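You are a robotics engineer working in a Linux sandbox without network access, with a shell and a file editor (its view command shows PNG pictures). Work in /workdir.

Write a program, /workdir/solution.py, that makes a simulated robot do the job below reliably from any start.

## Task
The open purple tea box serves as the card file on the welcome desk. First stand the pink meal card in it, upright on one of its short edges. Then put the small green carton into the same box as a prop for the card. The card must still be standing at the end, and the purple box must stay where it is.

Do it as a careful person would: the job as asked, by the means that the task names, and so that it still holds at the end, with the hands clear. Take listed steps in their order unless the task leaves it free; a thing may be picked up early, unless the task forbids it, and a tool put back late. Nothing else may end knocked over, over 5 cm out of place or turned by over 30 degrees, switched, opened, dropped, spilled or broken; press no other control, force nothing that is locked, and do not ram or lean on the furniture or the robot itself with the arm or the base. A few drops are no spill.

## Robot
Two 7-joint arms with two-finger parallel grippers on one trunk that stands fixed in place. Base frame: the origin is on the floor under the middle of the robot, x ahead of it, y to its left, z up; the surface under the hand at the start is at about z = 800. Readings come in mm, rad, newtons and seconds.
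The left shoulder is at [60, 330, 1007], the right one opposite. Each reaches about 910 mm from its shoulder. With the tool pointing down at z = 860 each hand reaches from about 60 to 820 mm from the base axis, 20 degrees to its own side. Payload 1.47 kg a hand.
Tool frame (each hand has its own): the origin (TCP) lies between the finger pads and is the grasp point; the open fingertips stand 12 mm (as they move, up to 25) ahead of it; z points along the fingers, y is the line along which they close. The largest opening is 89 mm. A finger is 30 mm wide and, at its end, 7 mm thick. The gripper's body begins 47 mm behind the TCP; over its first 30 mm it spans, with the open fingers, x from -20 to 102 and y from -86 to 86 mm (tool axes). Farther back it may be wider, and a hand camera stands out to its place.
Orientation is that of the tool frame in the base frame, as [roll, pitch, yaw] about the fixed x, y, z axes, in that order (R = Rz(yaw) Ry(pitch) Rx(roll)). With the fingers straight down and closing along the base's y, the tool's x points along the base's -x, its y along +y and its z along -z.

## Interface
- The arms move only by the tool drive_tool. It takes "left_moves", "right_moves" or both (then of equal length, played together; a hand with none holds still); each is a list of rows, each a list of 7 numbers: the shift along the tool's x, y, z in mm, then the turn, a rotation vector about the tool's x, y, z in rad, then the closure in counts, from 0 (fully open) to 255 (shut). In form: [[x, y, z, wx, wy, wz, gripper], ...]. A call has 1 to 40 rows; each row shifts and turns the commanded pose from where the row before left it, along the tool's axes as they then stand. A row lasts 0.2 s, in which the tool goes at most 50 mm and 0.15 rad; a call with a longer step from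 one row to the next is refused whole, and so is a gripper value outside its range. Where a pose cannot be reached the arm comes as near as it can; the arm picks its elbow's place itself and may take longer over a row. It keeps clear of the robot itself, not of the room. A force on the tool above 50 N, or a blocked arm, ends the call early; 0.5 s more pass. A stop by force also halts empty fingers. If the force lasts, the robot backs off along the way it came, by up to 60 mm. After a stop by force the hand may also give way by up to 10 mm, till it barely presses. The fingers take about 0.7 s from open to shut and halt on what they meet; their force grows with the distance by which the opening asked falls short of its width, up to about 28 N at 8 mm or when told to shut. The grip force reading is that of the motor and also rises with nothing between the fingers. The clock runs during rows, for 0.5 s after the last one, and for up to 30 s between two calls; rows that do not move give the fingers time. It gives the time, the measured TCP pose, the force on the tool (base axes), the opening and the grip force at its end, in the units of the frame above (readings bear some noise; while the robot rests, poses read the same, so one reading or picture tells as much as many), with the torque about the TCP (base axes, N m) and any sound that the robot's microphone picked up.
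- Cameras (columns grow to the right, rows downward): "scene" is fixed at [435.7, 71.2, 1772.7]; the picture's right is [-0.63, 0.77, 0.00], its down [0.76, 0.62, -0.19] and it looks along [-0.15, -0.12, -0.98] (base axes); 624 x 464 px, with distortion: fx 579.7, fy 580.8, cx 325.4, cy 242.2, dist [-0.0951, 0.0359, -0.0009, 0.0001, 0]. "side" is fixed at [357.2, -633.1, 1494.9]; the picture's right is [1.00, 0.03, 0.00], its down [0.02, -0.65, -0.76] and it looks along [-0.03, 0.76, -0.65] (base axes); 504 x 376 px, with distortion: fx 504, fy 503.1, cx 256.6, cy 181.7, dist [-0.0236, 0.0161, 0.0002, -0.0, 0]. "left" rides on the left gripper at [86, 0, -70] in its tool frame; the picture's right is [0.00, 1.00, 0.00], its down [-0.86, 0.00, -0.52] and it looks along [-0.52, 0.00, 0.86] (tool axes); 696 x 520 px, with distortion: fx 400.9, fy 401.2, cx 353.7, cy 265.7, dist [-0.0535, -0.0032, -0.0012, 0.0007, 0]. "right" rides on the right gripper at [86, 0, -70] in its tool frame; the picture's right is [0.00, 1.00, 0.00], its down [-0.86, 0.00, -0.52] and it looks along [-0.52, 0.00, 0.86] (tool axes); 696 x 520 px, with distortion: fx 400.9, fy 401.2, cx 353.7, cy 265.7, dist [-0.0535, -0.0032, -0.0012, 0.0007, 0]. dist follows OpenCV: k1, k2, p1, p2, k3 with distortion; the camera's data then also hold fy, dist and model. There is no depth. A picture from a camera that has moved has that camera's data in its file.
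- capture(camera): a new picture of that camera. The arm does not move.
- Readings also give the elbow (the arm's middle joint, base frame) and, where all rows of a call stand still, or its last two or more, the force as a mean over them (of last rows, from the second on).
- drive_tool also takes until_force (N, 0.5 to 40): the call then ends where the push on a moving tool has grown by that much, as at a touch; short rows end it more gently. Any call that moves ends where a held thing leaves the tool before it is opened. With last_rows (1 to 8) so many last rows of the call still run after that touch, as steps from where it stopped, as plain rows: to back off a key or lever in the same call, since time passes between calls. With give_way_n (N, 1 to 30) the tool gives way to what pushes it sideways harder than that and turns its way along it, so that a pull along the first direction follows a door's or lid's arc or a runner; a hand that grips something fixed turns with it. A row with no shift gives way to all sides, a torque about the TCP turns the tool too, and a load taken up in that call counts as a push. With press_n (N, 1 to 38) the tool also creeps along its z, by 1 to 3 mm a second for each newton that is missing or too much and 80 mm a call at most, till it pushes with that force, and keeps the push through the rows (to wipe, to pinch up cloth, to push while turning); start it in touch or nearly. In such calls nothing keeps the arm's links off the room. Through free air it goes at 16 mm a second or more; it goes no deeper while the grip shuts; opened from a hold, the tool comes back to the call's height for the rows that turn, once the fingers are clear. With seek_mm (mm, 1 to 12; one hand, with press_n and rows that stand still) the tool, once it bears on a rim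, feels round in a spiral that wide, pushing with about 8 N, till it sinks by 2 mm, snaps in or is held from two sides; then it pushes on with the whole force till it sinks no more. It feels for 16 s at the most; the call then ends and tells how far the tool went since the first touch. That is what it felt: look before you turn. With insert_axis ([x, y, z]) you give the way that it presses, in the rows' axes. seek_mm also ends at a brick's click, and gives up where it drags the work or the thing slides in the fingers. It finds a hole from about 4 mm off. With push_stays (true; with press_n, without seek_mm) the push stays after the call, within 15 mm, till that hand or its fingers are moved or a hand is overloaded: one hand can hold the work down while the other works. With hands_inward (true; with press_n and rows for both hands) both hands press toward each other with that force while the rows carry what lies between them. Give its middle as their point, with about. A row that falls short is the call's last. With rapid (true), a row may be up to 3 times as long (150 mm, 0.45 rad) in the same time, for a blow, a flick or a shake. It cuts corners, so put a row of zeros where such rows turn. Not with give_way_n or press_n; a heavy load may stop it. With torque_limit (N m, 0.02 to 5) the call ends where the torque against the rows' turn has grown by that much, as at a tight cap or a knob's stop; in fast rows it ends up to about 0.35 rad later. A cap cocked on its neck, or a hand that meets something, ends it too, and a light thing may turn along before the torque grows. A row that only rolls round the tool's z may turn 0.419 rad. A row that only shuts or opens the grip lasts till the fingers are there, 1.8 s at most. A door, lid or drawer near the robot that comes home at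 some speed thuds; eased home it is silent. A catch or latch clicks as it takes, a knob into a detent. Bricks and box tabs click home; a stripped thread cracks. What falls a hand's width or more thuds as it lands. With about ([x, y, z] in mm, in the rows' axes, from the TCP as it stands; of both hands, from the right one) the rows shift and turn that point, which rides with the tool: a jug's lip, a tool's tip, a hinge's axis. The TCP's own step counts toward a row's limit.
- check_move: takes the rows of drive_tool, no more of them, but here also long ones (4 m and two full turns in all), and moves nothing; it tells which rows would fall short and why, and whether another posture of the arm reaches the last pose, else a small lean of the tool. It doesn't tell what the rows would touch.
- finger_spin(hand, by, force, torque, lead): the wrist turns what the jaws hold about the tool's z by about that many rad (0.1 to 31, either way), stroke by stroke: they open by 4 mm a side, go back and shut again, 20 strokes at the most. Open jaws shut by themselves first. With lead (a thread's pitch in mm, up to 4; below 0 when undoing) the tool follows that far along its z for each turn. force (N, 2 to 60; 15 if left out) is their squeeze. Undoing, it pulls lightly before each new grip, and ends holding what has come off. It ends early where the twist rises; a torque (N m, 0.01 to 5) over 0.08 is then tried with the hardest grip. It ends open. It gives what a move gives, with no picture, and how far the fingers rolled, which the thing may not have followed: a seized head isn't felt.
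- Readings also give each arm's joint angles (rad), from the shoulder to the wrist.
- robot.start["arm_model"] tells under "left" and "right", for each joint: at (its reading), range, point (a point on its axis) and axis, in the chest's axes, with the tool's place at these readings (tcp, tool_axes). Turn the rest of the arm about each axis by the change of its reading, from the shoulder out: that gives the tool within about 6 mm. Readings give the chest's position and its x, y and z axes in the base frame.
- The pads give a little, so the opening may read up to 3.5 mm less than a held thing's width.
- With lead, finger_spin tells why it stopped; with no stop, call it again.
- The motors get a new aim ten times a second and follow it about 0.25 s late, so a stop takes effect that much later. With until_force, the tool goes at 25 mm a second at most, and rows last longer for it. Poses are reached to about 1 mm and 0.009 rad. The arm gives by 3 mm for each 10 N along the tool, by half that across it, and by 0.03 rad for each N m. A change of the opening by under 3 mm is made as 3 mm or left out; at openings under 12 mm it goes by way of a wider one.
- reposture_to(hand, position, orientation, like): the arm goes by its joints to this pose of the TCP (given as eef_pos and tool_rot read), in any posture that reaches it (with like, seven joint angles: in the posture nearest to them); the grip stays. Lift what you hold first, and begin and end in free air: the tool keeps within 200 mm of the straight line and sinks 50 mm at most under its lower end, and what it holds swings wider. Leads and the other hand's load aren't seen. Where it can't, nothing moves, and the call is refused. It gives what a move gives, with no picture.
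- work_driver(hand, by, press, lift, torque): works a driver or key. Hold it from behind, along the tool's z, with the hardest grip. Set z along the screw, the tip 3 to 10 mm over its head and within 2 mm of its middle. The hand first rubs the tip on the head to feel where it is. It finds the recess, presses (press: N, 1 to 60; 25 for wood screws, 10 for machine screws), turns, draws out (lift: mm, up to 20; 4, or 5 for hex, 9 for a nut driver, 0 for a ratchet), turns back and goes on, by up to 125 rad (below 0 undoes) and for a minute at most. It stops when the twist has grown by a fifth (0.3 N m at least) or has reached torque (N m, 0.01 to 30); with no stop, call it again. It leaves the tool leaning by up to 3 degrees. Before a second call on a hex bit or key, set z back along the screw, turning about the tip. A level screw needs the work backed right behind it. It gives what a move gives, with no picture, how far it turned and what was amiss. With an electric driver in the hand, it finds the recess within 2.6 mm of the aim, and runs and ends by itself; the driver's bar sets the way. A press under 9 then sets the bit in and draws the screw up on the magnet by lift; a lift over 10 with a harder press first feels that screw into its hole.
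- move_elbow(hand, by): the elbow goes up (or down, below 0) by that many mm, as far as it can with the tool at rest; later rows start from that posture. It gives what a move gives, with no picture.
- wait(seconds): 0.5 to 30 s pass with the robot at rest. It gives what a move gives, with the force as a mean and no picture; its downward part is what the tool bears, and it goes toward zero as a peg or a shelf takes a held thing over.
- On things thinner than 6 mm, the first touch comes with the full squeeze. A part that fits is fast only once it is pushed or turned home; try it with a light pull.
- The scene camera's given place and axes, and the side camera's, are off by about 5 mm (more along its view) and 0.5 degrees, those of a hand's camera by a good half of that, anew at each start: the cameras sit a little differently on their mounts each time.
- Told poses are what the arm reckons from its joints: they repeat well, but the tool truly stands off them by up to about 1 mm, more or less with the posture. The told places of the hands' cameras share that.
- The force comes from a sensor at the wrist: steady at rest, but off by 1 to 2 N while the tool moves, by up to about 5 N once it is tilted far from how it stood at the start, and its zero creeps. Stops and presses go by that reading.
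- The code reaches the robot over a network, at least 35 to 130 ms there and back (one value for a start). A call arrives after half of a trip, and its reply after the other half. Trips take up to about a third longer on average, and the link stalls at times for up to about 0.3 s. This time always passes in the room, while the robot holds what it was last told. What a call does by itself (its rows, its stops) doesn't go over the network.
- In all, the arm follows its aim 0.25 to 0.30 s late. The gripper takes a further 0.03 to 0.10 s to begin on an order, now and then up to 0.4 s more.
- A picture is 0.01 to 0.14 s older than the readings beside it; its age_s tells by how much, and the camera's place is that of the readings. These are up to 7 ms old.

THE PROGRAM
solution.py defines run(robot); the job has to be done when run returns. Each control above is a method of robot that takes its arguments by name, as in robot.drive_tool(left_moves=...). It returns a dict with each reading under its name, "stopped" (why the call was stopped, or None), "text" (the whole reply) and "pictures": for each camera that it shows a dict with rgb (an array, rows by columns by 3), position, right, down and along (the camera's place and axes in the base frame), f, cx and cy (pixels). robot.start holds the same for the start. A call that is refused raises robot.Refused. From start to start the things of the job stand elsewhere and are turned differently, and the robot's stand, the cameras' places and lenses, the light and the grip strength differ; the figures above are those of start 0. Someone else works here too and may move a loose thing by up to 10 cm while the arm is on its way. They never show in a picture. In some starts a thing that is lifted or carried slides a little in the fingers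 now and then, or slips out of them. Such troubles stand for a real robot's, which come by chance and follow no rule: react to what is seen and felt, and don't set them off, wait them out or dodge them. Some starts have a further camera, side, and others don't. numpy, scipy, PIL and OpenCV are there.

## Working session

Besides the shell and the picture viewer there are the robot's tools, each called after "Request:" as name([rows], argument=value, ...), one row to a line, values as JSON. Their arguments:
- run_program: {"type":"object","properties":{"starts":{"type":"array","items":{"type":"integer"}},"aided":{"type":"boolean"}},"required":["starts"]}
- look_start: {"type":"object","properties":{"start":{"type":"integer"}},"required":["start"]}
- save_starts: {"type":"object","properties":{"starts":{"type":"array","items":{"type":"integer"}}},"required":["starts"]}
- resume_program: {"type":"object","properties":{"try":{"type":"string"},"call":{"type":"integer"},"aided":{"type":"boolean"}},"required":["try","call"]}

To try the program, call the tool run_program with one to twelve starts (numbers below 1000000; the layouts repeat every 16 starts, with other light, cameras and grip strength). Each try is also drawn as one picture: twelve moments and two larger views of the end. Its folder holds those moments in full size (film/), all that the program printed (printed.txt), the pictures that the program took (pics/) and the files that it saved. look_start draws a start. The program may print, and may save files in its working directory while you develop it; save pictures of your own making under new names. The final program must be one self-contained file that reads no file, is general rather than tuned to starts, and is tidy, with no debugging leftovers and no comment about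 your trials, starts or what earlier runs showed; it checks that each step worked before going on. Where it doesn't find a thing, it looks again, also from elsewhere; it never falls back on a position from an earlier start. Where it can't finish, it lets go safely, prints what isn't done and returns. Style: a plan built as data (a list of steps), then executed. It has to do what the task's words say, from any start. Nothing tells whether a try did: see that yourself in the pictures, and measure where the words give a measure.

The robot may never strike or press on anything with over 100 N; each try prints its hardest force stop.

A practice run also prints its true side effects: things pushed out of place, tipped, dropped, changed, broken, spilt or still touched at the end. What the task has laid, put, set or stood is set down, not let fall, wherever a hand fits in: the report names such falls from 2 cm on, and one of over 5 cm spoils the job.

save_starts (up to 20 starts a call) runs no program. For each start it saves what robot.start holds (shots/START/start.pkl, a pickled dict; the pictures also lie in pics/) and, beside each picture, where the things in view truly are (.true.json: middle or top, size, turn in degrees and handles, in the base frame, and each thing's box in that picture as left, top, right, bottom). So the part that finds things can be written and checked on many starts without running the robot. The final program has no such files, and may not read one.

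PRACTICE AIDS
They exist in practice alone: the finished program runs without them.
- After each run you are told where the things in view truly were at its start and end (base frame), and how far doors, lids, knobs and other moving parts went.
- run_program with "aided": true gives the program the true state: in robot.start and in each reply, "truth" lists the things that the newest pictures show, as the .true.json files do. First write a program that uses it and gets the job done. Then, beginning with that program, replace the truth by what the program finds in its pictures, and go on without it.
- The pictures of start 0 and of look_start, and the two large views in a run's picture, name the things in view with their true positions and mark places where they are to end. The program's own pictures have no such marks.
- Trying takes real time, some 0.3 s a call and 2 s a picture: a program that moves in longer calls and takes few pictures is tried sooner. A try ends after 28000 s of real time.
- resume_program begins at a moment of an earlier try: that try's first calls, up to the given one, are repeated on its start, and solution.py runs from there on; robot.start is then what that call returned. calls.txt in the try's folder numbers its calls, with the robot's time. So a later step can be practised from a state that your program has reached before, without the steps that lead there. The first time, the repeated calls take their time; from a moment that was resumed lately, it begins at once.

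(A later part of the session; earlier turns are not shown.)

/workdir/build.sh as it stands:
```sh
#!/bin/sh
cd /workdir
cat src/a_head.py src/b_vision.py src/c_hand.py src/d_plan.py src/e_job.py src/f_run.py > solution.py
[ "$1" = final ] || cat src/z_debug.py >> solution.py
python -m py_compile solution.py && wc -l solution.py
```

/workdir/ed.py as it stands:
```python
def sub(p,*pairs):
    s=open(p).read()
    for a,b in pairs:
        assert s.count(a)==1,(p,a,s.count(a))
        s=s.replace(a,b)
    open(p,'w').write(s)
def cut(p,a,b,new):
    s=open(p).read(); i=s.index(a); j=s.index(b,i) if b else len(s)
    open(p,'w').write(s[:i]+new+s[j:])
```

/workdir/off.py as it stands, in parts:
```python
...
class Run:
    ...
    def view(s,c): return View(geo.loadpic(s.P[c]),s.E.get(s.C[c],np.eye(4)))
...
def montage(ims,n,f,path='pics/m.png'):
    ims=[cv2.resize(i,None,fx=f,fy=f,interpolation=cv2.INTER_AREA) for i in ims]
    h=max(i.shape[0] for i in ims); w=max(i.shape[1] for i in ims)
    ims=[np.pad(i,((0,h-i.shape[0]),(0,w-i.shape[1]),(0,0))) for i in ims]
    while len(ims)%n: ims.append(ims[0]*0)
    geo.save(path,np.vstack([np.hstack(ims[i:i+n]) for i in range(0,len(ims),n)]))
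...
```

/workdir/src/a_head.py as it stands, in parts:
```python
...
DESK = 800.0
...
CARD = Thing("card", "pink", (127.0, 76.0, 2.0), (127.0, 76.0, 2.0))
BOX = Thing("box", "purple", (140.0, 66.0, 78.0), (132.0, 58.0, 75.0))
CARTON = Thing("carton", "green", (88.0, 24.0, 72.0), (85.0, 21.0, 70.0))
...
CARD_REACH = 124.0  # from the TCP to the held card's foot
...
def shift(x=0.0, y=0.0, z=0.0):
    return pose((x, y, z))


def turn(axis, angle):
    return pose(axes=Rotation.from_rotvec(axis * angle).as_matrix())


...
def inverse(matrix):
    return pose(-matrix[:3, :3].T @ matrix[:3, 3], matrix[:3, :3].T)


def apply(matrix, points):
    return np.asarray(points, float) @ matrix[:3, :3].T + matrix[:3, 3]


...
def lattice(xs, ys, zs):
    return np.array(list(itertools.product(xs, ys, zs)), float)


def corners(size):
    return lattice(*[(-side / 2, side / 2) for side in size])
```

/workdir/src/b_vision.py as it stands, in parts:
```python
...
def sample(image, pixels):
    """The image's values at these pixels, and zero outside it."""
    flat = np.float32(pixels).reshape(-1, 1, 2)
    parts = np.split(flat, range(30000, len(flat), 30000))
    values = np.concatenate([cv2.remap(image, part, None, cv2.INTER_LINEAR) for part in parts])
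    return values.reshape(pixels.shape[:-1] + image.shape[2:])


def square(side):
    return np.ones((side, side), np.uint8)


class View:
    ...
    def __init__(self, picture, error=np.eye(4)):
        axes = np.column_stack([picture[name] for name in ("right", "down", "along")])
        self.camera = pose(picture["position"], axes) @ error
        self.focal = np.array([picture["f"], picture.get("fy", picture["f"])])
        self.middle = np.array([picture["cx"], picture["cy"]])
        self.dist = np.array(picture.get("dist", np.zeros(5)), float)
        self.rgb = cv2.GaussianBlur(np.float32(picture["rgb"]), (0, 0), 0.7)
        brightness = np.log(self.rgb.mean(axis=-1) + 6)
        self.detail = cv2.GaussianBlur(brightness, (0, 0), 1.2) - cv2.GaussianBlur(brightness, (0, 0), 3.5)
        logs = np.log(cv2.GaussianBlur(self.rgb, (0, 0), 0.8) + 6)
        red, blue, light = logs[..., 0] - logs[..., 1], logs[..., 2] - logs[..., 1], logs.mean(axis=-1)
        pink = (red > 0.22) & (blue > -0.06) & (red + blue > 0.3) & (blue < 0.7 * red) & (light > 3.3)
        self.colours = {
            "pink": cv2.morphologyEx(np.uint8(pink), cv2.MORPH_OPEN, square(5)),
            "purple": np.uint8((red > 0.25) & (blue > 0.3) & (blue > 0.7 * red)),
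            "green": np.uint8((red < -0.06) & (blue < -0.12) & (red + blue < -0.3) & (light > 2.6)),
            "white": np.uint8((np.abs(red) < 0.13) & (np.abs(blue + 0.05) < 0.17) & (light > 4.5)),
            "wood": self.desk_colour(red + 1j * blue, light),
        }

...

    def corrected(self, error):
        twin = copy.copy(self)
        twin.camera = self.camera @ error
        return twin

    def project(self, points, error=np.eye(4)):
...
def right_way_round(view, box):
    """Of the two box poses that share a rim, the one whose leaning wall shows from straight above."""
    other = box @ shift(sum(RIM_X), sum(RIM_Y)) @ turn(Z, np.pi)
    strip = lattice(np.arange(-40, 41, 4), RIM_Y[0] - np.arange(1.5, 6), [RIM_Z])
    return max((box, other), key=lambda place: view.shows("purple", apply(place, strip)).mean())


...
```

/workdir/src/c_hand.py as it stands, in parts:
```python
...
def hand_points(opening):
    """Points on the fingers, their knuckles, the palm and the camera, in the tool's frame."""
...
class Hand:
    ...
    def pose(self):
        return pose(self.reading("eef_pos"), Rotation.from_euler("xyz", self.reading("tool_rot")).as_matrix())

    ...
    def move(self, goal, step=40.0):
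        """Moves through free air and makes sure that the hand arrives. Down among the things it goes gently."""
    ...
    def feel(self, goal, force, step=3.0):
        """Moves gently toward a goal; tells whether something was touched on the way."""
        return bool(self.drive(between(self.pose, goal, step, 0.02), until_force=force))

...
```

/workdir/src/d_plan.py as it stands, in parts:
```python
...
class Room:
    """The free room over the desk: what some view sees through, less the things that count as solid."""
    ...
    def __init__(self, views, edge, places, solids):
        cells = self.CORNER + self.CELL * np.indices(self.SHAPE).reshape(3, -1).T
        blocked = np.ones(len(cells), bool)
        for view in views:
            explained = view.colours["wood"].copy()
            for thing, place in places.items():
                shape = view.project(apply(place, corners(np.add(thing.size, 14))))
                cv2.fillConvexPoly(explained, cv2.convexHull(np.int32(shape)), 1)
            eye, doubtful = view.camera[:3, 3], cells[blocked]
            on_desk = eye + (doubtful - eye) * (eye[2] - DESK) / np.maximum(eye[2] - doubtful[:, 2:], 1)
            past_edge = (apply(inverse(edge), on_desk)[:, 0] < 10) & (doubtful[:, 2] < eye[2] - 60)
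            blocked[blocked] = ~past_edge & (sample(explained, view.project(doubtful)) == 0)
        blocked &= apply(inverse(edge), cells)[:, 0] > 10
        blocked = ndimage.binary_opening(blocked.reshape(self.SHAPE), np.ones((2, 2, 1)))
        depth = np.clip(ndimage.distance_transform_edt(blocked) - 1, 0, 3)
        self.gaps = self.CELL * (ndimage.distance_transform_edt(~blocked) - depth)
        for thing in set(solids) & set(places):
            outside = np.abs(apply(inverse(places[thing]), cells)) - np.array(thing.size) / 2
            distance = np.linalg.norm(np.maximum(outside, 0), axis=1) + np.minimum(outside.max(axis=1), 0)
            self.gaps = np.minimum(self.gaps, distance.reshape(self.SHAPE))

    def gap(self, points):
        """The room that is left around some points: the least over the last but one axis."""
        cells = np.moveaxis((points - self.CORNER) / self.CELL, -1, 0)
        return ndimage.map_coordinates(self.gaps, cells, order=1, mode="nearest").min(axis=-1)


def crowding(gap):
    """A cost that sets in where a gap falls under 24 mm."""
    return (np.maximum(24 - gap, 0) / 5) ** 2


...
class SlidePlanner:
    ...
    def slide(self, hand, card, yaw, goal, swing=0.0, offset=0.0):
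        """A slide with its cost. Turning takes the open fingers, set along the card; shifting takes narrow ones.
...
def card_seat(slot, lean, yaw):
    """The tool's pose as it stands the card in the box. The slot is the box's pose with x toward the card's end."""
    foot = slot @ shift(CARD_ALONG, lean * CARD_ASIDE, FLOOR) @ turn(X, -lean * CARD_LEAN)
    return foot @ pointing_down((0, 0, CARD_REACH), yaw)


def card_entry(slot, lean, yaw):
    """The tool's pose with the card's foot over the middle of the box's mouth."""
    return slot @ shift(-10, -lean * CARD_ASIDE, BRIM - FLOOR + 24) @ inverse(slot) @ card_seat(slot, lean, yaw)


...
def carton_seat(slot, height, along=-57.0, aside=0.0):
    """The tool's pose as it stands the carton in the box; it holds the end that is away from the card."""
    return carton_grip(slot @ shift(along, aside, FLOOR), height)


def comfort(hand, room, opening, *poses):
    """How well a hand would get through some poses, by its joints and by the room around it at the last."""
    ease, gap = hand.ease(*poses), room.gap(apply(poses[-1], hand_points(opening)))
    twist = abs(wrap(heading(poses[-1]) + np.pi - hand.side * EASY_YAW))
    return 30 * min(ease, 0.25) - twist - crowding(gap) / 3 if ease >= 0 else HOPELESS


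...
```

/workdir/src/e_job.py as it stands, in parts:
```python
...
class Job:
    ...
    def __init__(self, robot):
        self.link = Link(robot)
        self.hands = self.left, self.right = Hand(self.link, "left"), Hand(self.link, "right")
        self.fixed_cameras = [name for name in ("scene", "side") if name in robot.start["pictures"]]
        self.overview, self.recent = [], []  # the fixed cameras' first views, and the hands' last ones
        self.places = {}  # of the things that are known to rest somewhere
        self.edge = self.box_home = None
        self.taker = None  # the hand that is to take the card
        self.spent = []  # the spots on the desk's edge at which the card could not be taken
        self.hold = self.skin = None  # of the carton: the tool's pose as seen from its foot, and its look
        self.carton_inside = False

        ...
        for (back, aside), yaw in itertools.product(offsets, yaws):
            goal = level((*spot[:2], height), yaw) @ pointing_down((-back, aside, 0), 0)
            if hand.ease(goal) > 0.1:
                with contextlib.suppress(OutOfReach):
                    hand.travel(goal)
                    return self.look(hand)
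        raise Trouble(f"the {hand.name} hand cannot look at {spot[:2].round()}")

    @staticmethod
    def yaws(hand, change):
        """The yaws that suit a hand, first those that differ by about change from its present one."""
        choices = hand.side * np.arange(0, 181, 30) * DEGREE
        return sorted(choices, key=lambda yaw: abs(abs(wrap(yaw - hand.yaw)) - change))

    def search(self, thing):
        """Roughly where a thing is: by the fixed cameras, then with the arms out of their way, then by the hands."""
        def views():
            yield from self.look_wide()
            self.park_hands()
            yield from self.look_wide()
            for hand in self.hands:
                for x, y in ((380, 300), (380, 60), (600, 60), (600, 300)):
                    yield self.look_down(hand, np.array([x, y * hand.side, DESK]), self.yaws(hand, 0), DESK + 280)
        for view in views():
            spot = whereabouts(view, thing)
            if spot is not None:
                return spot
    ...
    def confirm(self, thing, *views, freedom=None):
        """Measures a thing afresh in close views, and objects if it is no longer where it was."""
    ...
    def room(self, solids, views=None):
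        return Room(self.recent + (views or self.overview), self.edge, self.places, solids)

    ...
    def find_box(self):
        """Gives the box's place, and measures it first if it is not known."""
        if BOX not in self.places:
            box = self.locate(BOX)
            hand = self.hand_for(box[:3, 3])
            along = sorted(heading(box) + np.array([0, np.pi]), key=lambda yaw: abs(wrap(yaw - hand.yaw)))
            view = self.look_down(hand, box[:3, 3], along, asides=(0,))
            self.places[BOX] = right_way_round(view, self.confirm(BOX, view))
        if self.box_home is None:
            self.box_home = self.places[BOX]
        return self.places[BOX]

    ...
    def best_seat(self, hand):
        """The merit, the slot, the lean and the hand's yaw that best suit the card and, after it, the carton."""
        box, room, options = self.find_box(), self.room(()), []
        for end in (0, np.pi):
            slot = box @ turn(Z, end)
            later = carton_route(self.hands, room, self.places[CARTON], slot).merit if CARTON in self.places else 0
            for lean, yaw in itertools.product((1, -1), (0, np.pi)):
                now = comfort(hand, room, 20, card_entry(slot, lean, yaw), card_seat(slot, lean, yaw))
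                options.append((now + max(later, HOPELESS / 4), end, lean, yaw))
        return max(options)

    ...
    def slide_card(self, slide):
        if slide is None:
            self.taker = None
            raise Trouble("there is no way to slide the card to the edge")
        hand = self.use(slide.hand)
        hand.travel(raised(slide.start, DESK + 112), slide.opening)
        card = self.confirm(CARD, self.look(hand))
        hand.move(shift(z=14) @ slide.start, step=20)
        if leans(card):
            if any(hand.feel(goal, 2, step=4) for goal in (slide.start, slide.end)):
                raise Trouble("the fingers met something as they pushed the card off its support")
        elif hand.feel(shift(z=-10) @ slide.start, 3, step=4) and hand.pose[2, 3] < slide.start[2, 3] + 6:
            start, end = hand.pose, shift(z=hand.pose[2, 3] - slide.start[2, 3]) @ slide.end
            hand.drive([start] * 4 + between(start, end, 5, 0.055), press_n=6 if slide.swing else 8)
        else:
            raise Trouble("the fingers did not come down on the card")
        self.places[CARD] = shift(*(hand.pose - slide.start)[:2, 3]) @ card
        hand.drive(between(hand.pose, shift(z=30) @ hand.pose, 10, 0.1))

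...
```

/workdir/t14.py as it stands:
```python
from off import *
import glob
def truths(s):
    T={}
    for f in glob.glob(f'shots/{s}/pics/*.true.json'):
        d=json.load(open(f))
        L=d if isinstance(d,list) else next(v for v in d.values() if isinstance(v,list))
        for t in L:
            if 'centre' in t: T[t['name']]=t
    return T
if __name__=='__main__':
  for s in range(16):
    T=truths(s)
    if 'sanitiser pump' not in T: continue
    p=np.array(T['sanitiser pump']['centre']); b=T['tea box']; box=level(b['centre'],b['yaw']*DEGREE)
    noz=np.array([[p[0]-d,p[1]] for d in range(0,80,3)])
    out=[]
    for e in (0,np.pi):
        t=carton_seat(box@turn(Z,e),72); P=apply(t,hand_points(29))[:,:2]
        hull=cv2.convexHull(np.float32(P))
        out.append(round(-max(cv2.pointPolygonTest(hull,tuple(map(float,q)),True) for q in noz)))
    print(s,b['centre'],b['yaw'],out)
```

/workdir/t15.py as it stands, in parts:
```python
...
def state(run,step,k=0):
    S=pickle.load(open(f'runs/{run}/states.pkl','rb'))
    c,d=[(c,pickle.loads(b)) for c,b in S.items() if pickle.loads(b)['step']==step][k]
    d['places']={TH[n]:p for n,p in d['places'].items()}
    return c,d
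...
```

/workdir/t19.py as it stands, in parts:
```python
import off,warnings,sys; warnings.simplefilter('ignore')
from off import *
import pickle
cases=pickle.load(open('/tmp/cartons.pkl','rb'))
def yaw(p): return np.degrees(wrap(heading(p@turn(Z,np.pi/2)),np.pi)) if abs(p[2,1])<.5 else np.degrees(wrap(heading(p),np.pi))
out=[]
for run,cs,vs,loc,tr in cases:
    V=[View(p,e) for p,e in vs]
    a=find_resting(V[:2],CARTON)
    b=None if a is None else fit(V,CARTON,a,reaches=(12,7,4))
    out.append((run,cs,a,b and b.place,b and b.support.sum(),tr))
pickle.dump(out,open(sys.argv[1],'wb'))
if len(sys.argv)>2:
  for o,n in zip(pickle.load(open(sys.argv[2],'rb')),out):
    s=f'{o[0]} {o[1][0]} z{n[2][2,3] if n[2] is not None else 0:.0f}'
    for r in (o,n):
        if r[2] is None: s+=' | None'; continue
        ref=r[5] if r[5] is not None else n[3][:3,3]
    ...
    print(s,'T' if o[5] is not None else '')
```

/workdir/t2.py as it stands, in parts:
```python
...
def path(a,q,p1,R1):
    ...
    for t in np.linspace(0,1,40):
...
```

View /workdir/pics/m.png

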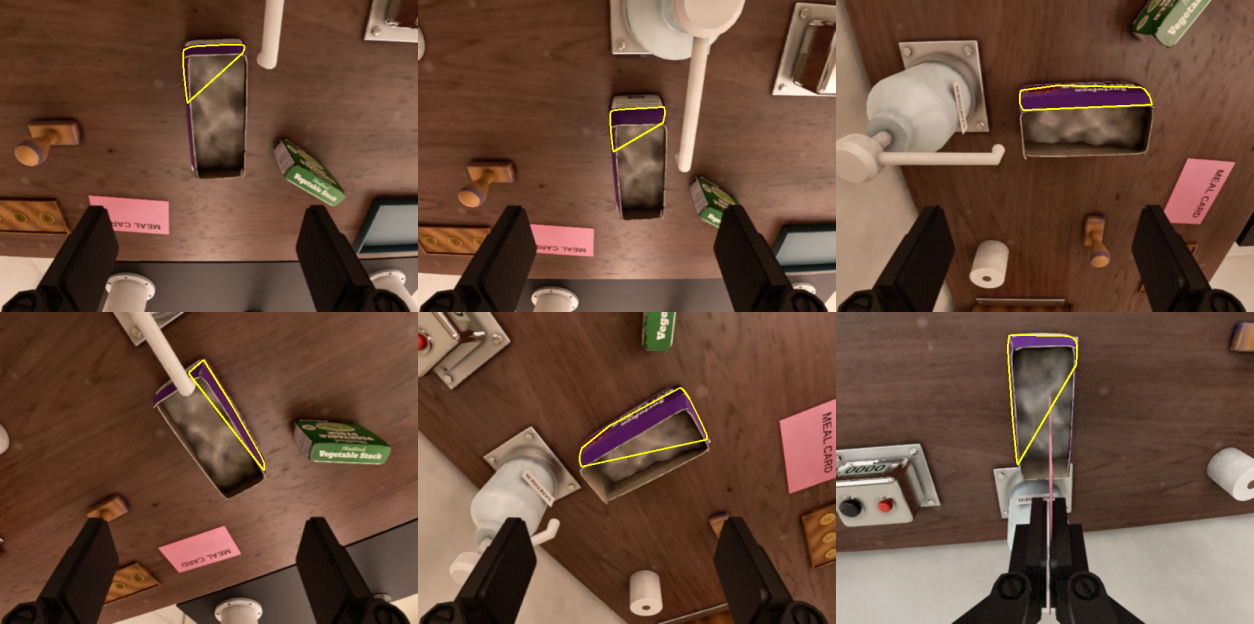

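```bash
cd /workdir && cat > e7_.py <<'EOF'
from ed import *
sub('src/e_job.py',('''        box, room, options = self.find_box(), self.room(()), []
''','''        box, room, options = self.find_box(), self.room(()), []
        held = lattice((-CARD.size[1] / 2, 0, CARD.size[1] / 2), [0], np.arange(0, CARD_REACH, 10))
'''),
('''                now = comfort(hand, room, 20, card_entry(slot, lean, yaw), card_seat(slot, lean, yaw))
''','''                entry = card_entry(slot, lean, yaw)
                now = comfort(hand, room, 20, entry, card_seat(slot, lean, yaw))
                now -= crowding(room.gap(apply(entry, held))) / 3
'''),
("hand.move(shift(z=14) @ slide.start, step=20)","hand.move(shift(z=7) @ slide.start)"),
("elif hand.feel(shift(z=-10) @ slide.start, 3, step=4) and hand.pose[2, 3] < slide.start[2, 3] + 6:",
 "elif hand.feel(shift(z=-10) @ slide.start, 3, step=2) and hand.pose[2, 3] < slide.start[2, 3] + 4:"))
EOF
python e7_.py; rm e7_.py; cat > t22.py <<'EOF'
from t15 import *
for run in sys.argv[1:]:
    R=Run(run); c,d=state(run,'stand the card in the box'); s=int(run.split('start')[1])%16
    hand=[k for k in R.C if k<=c and R.C[k] in('left','right')][-3:]; wide=[k for k in R.C if k<10 and R.C[k] in('scene','side')]
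    room=Room([R.view(k) for k in hand+wide],d['edge'],d['places'],())
    held = lattice((-CARD.size[1] / 2, 0, CARD.size[1] / 2), [0], np.arange(0, CARD_REACH, 10))
    print(run,len(wide))
    for end in (0,np.pi):
        slot=d['places'][BOX]@turn(Z,end)
        print('  end',round(end),'carton gap',round(room.gap(apply(carton_seat(slot,72),hand_points(29)))),[(l,card_entry(slot,l,0)[:2,3].round().tolist(),round(room.gap(apply(card_entry(slot,l,0),held))),[round(room.gap(apply(card_seat(slot,l,y),hand_points(20)))) for y in (0,np.pi)]) for l in (1,-1)])
EOF
python t22.py 042_start33 042_start45 042_start37 042_start44
```

```text
042_start33 4
  end 0 carton gap -18 [(1, [586.0, 41.0], -7, [-16, 2]), (-1, [586.0, 67.0], -8, [-9, 1])]
  end 3 carton gap 11 [(1, [603.0, 66.0], -14, [-11, -17]), (-1, [603.0, 40.0], -17, [-11, -18])]
042_start45 4
  end 0 carton gap 21 [(1, [578.0, 122.0], -3, [-1, -8]), (-1, [579.0, 96.0], -5, [-4, -17])]
  end 3 carton gap -12 [(1, [562.0, 96.0], -2, [-11, -2]), (-1, [561.0, 121.0], -2, [-2, -2])]
042_start37 4
  end 0 carton gap -6 [(1, [565.0, 120.0], 46, [13, 13]), (-1, [590.0, 111.0], 38, [-4, -4])]
  end 3 carton gap -5 [(1, [584.0, 95.0], 37, [-6, -6]), (-1, [559.0, 104.0], 46, [16, 16])]
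042_start44 4
  end 0 carton gap -4 [(1, [578.0, -97.0], 13, [-1, -1]), (-1, [552.0, -91.0], 38, [15, 12])]
  end 3 carton gap 0 [(1, [557.0, -74.0], 37, [14, 14]), (-1, [582.0, -80.0], 13, [-1, -1])]
```

```bash
cd /workdir && sed -i 's/^    room=Room(\[R.view(k) for k in hand+wide\]/    c0,_=state(run,"bring the card within grasp"); hand+=[k for k in R.C if k<=c0 and R.C[k] in("left","right")][-3:]\n&/' t22.py && python t22.py 042_start33 042_start45 042_start37 042_start44
```

```text
042_start33 4
  end 0 carton gap -18 [(1, [586.0, 41.0], 60, [13, 37]), (-1, [586.0, 67.0], 60, [17, 70])]
  end 3 carton gap 71 [(1, [603.0, 66.0], 43, [35, -14]), (-1, [603.0, 40.0], 43, [34, -13])]
042_start45 4
  end 0 carton gap 68 [(1, [578.0, 122.0], 5, [38, -6]), (-1, [579.0, 96.0], 14, [38, -7])]
  end 3 carton gap -12 [(1, [562.0, 96.0], 13, [22, 27]), (-1, [561.0, 121.0], 11, [19, 26])]
042_start37 4
  end 0 carton gap 67 [(1, [565.0, 120.0], 82, [39, 45]), (-1, [590.0, 111.0], 89, [34, 34])]
  end 3 carton gap 51 [(1, [584.0, 95.0], 74, [43, 43]), (-1, [559.0, 104.0], 65, [65, 29])]
042_start44 4
  end 0 carton gap 7 [(1, [578.0, -97.0], 16, [15, 15]), (-1, [552.0, -91.0], 39, [53, 17])]
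  end 3 carton gap 11 [(1, [557.0, -74.0], 41, [29, 43]), (-1, [582.0, -80.0], 17, [4, 4])]
```

```bash
cd /workdir && cat > t23.py <<'EOF'
from t15 import *
import glob,os
np.set_printoptions(precision=2)
def chans(v):
    logs=np.log(cv2.GaussianBlur(v.rgb,(0,0),.8)+6); return np.dstack([logs[...,0]-logs[...,1],logs[...,2]-logs[...,1],logs.mean(-1)])
def usual(v,C):
    u=sample(C,v.project(lattice(np.arange(300,700,10),np.arange(-400,400,10),[DESK]))); u=u[(u[:,0]>.15)&(u[:,1]<-.1)]; return np.median(u,0),np.percentile(u[:,2],99)
for run in sorted(os.path.basename(p) for p in glob.glob('runs/042*')+glob.glob('runs/036*')):
    if run=='036_start29': continue
    R=Run(run); s=int(run.split('start')[1])%16; T=truths(s); out=run
    c,d=state(run,'bring the card within grasp')
    if 'sanitiser pump' in T:
        p=np.array(T['sanitiser pump']['centre']); k=[k for k in R.C if k<=c and R.C[k] in('left','right')][-3:]
        for k in k:
            v=R.view(k); C=chans(v); q=sample(C,v.project(lattice(p[0]-np.arange(35,65,3),[p[1]],[960]))); q=np.median(q,0)
            if q[2]>4.3: u,hi=usual(v,C); out+=f' noz {q} rel {q-u}'; break
    c,d=state(run,'put the carton in the box'); k=[k for k in R.C if k<=c and R.C[k] in('left','right')][-2]
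    v=R.view(k); C=chans(v); ca=state(run,'bring the card within grasp')[1]['places'][CARTON]
    e=np.sign(apply(inverse(ca),v.camera[:3,3])[0]); q=sample(C,v.project(apply(ca,lattice([42*e],(-4,0,4),np.arange(-20,15,3))))); q=q[q[:,2]>=np.median(q[:,2])].mean(0); u,hi=usual(v,C)
    print(out,'| label',q,'rel',q-u,'glare',round(hi-u[2],2))
EOF
python t23.py 2>&1 | cut -c5-
```

```text
start16 noz [ 0.06 -0.1   5.15] rel [-0.36  0.23  1.27] | label [ 0.08 -0.09  5.19] rel [-0.31  0.21  1.28] glare 0.83
start19 | label [-0.01  0.01  5.35] rel [-0.34  0.22  1.31] glare 0.51
start26 | label [ 0.12 -0.1   4.89] rel [-0.21  0.12  0.97] glare 0.6
start27 noz [ 0.01 -0.07  5.21] rel [-0.28  0.13  1.12] | label [ 0.33 -0.23  3.81] rel [ 0.03 -0.03 -0.23] glare 0.53
start28 | label [ 0.36 -0.18  3.82] rel [-0.07  0.05  0.19] glare 0.38
start30 | label [ 0.09 -0.16  4.85] rel [-0.31  0.23  1.15] glare 0.74
start31 | label [-0.37 -0.56  4.12] rel [-0.77 -0.32  0.27] glare 0.66
start33 noz [ 0.05 -0.06  5.3 ] rel [-0.28  0.14  1.16] | label [ 0.07 -0.08  5.21] rel [-0.34  0.21  1.17] glare 0.63
start34 noz [ 0.08 -0.14  5.02] rel [-0.39  0.26  1.36] | label [ 0.07 -0.1   5.2 ] rel [-0.39  0.28  1.62] glare 0.69
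start36 | label [ 0.08 -0.11  4.64] rel [-0.31  0.1   0.84] glare 0.49
start37 noz [ 0.05 -0.14  5.22] rel [-0.31  0.18  1.33] | label [ 0.16 -0.19  4.87] rel [-0.25  0.17  1.12] glare 0.92
start40 | label [ 0.07 -0.08  5.39] rel [-0.35  0.24  1.37] glare 0.3
start44 | label [ 0.07 -0.09  5.25] rel [-0.38  0.25  1.58] glare 0.74
start45 noz [ 0.17 -0.16  5.26] rel [-0.44  0.31  1.51] | label [ 0.17 -0.14  5.3 ] rel [-0.41  0.3   1.5 ] glare 1.06
start47 | label [ 0.13 -0.1   5.03] rel [-0.34  0.21  1.4 ] glare 0.81
```

```bash
cd /workdir && cat > e7_.py <<'EOF'
from ed import *
cut('src/b_vision.py','        self.colours = {','    def corrected','''        desk_red, desk_blue, desk_light = self.desk_colour(np.dstack([red, blue, light]))
        tint, lighter = (red + 1j * blue) / (desk_red + 1j * desk_blue), light - desk_light
        wood = (tint.real > 0.62) & (tint.real < 1.6) & (np.abs(tint.imag) < 0.18) & (np.abs(lighter + 0.1) < 0.7)
        self.colours = {
            "pink": cv2.morphologyEx(np.uint8(pink), cv2.MORPH_OPEN, square(5)),
            "purple": np.uint8((red > 0.25) & (blue > 0.3) & (blue > 0.7 * red)),
            "green": np.uint8((red < -0.06) & (blue < -0.12) & (red + blue < -0.3) & (light > 2.6)),
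            "white": np.uint8((np.abs(red - 0.07) < 0.15) & (np.abs(blue + 0.07) < 0.17) & (lighter > 0.8)),
            "wood": cv2.medianBlur(np.uint8(wood), 5),
        }

    def desk_colour(self, channels):
        """The redness, blueness and lightness that prevail on the desk; a black that nothing has if it is not seen."""
        usual = sample(channels, self.project(lattice(np.arange(300, 700, 10), np.arange(-400, 400, 10), [DESK])))
        usual = usual[(usual[:, 0] > 0.15) & (usual[:, 1] < -0.1)]
        return np.median(usual, axis=0) if len(usual) >= 30 else (1.0, -1.0, 0.0)

''')
sub('src/d_plan.py',('''            eye, doubtful =''','''            if BOX in places:
                mouth = view.project(apply(places[BOX], corners(np.add(BOX.size, 14))))
                over_box = cv2.fillConvexPoly(np.zeros_like(explained), cv2.convexHull(np.int32(mouth)), 1)
                explained[over_box & cv2.morphologyEx(view.colours["white"], cv2.MORPH_OPEN, square(5)) > 0] = 0
            eye, doubtful ='''))
EOF
python e7_.py; rm e7_.py; python t22.py 042_start33 042_start45 042_start37 042_start44 042_start40 042_start47 036_start16;  python t19.py /tmp/c_new.pkl /tmp/c_old.pkl | awk '{print $3,$(NF-5),$(NF-4),$(NF-3),$(NF-2),$(NF-1),$NF}' | tail -18 | paste - - -
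```

```text
042_start33 4
  end 0 carton gap -18 [(1, [586.0, 41.0], 49, [11, 37]), (-1, [586.0, 67.0], 51, [17, 45])]
  end 3 carton gap 69 [(1, [603.0, 66.0], 35, [35, -14]), (-1, [603.0, 40.0], 32, [34, -13])]
042_start45 4
  end 0 carton gap 68 [(1, [578.0, 122.0], 5, [38, -6]), (-1, [579.0, 96.0], 14, [38, -7])]
  end 3 carton gap -12 [(1, [562.0, 96.0], 13, [22, 27]), (-1, [561.0, 121.0], 11, [19, 26])]
042_start37 4
  end 0 carton gap 8 [(1, [565.0, 120.0], 82, [39, 45]), (-1, [590.0, 111.0], 89, [34, 34])]
  end 3 carton gap 51 [(1, [584.0, 95.0], 74, [43, 43]), (-1, [559.0, 104.0], 65, [65, 23])]
042_start44 4
  end 0 carton gap 7 [(1, [578.0, -97.0], 16, [15, 15]), (-1, [552.0, -91.0], 39, [53, 17])]
  end 3 carton gap 11 [(1, [557.0, -74.0], 41, [29, 32]), (-1, [582.0, -80.0], 17, [4, 4])]
042_start40 4
  end 0 carton gap 137 [(1, [441.0, 21.0], 84, [61, 19]), (-1, [432.0, -3.0], 86, [75, 26])]
  end 3 carton gap 27 [(1, [416.0, 3.0], 103, [57, 110]), (-1, [426.0, 27.0], 101, [44, 96])]
042_start47 4
  end 0 carton gap 28 [(1, [593.0, -74.0], 2, [2, -6]), (-1, [568.0, -81.0], 7, [4, -1])]
  end 3 carton gap -7 [(1, [563.0, -65.0], 18, [-1, 26]), (-1, [588.0, -58.0], 12, [-11, -10])]
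036_start16 4
  end 0 carton gap 74 [(1, [531.0, 15.0], 10, [45, 27]), (-1, [546.0, -6.0], 18, [20, 1])]
  end 3 carton gap -4 [(1, [532.0, -16.0], 19, [18, 32]), (-1, [517.0, 6.0], 12, [32, 32])]
z812 0.6 0.2 -83.5 -83.6 717 T	z844 1.6 0.8 -46.3 -44.8 669 T	z844 0.7 1.0 1.2 -0.1 687 T
z844 0.4 0.5 1.2 0.4 744 T	z812 0.3 0.6 -16.1 -16.2 741 T	z844 1.3 0.9 -43.5 -44.3 660 T
z844 0.3 0.5 -44.2 -44.8 765 T	z844 0.8 0.7 -44.1 -44.5 780 T	z844 0.4 0.8 -44.3 -44.8 726 T
z844 0.9 0.9 -44.0 -44.6 807 T	z844 0.7 0.6 -44.3 -44.4 774 T	z844 0.3 0.4 -44.2 -44.2 783 T
z844 0.7 0.7 -44.0 -44.1 777 T	z844 1.3 1.3 -45.5 -45.0 693 T	z844 | 0.8 0.0 44.0 43.7 453
z844 | 0.1 0.0 45.5 45.3 732	z844 | 0.3 0.0 43.8 44.6 618	z844 | 0.3 0.0 0.6 -0.1 657
```

```bash
cd /workdir && cat > t24.py <<'EOF'
from t15 import *
run=sys.argv[1]; R=Run(run); c,d=state(run,'stand the card in the box'); s=int(run.split('start')[1])%16
c0,_=state(run,"bring the card within grasp"); hand=[k for k in R.C if k<=c0 and R.C[k] in("left","right")][-3:]
wide=[k for k in R.C if k<10 and R.C[k] in('scene','side')][:2]
p=truths(s)['sanitiser pump']['centre']; noz=lattice(p[0]-np.arange(76,0,-8),[p[1]],[958]); ims=[]
for k in hand+wide:
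    v=R.view(k); room=Room([v],d['edge'],d['places'],()); print(k,R.C[k],room.gap(noz[:,None]).round())
    im=geo.gam(np.uint8(v.rgb),.8).copy(); im[v.colours['wood']>0]//=2; im[v.colours['white']>0]=(255,255,255)
    for q in v.project(noz): cv2.circle(im,tuple(np.int32(q)),2,(255,0,0),-1)
    q=np.int32(v.project(noz[0]))+160; im=np.pad(im,((160,160),(160,160),(0,0))); q=np.clip(q,130,np.array(im.shape[1::-1])-130); ims.append(im[q[1]-130:q[1]+130,q[0]-130:q[0]+130])
montage(ims,5,1)
EOF
python t24.py 042_start33
```

```text
68 left [  0.   0.   0.   0.   0.  -2.  -7. -13. -18. -18.]
71 left [ 7.  5.  5.  5.  2. -2. -2. -2. -2. -6.]
74 left [  0.   0.   0.   0.   0.   0.  -1.  -6. -13. -17.]
5 scene [ -4. -11. -17. -18. -18. -18. -18. -18. -18. -18.]
6 side [ -2.  -2.  -0.  -0.  -0.  -0.  -4. -10. -15. -18.]
```

View /workdir/pics/m.png

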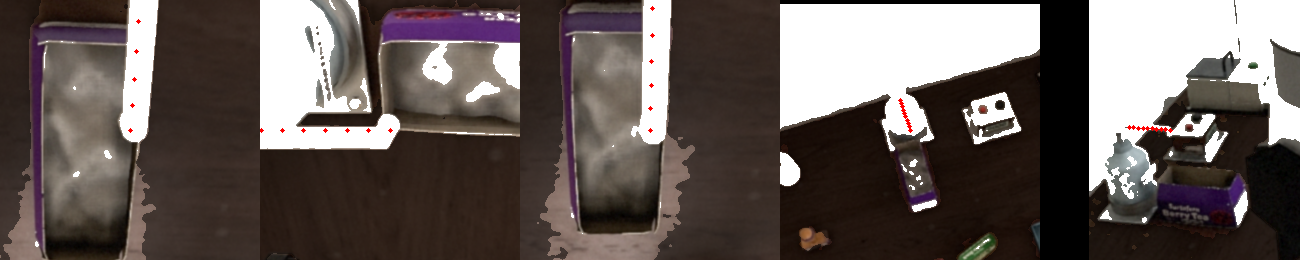

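```bash
cd /workdir && cat > e7_.py <<'EOF'
from ed import *
cut('src/d_plan.py','            explained = view.colours["wood"].copy()','            eye, doubtful =','''            explained = self.explained(view, places)
''')
sub('src/d_plan.py',('''    def gap(self, points):''','''    @staticmethod
    def explained(view, places):
        """A mask of where a view shows the desk or a known thing. Thin white parts count as thicker than they are."""
        white = cv2.dilate(cv2.morphologyEx(view.colours["white"], cv2.MORPH_OPEN, square(5)), square(17))
        mask = view.colours["wood"] > white
        for thing, place in places.items():
            shape = cv2.convexHull(np.int32(view.project(apply(place, corners(np.add(thing.size, 14))))))
            mask |= cv2.fillConvexPoly(np.zeros_like(white), shape, 1) > white * (thing is BOX)
        return np.uint8(mask)

    def gap(self, points):'''))
sub('src/e_job.py',('''            self.places[BOX] = right_way_round(view, self.confirm(BOX, view))
''','''            self.places[BOX] = right_way_round(view, self.confirm(BOX, view))
            self.around_box = self.recent
'''),
('''        self.overview, self.recent = [], []  # the fixed cameras' first views, and the hands' last ones
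''','''        self.overview, self.recent = [], []  # the fixed cameras' first views, and the hands' last ones
        self.around_box = []  # the views in which the box was found
'''),
("(views or self.overview)","(views or self.overview + self.around_box)"))
EOF
python e7_.py; rm e7_.py; python t22.py 042_start33 042_start45 042_start37 042_start44 042_start40 042_start47 036_start16 036_start30 036_start27
```

```text
042_start33 4
  end 0 carton gap -18 [(1, [586.0, 41.0], 13, [2, 23]), (-1, [586.0, 67.0], 12, [16, 29])]
  end 3 carton gap 8 [(1, [603.0, 66.0], 15, [10, -14]), (-1, [603.0, 40.0], 4, [11, -16])]
042_start45 4
  end 0 carton gap 58 [(1, [578.0, 122.0], 5, [30, -10]), (-1, [579.0, 96.0], 12, [28, -10])]
  end 3 carton gap -16 [(1, [562.0, 96.0], 12, [11, 26]), (-1, [561.0, 121.0], 5, [17, 17])]
042_start37 4
  end 0 carton gap 8 [(1, [565.0, 120.0], 31, [37, 37]), (-1, [590.0, 111.0], 30, [1, 1])]
  end 3 carton gap 9 [(1, [584.0, 95.0], 33, [0, 0]), (-1, [559.0, 104.0], 34, [48, 23])]
042_start44 4
  end 0 carton gap 7 [(1, [578.0, -97.0], 1, [8, 8]), (-1, [552.0, -91.0], 13, [38, 14])]
  end 3 carton gap 11 [(1, [557.0, -74.0], 13, [23, 32]), (-1, [582.0, -80.0], 10, [4, 4])]
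042_start40 4
  end 0 carton gap 121 [(1, [441.0, 21.0], 73, [44, 13]), (-1, [432.0, -3.0], 62, [57, 19])]
  end 3 carton gap -1 [(1, [416.0, 3.0], 77, [35, 87]), (-1, [426.0, 27.0], 85, [26, 77])]
042_start47 4
  end 0 carton gap 17 [(1, [593.0, -74.0], -7, [-7, -13]), (-1, [568.0, -81.0], 7, [-1, -3])]
  end 3 carton gap -7 [(1, [563.0, -65.0], 16, [-3, 19]), (-1, [588.0, -58.0], 3, [-14, -11])]
036_start16 4
  end 0 carton gap 74 [(1, [531.0, 15.0], 7, [40, 26]), (-1, [546.0, -6.0], 13, [20, -7])]
  end 3 carton gap -5 [(1, [532.0, -16.0], 14, [10, 31]), (-1, [517.0, 6.0], 6, [30, 31])]
036_start30 4
  end 0 carton gap 18 [(1, [547.0, -33.0], 73, [49, 26]), (-1, [570.0, -45.0], 56, [9, -11])]
  end 3 carton gap -2 [(1, [562.0, -60.0], 63, [8, 10]), (-1, [539.0, -48.0], 85, [52, 30])]
036_start27 4
  end 0 carton gap 21 [(1, [616.0, 20.0], 23, [5, -4]), (-1, [591.0, 26.0], 17, [23, 23])]
  end 3 carton gap -1 [(1, [595.0, 43.0], 8, [18, 9]), (-1, [620.0, 36.0], 8, [7, -9])]
```

```bash
cd /workdir && ./build.sh && awk 'length>120{print FILENAME": "FNR}' src/[a-f]*.py
```

```text
1665 solution.py
```

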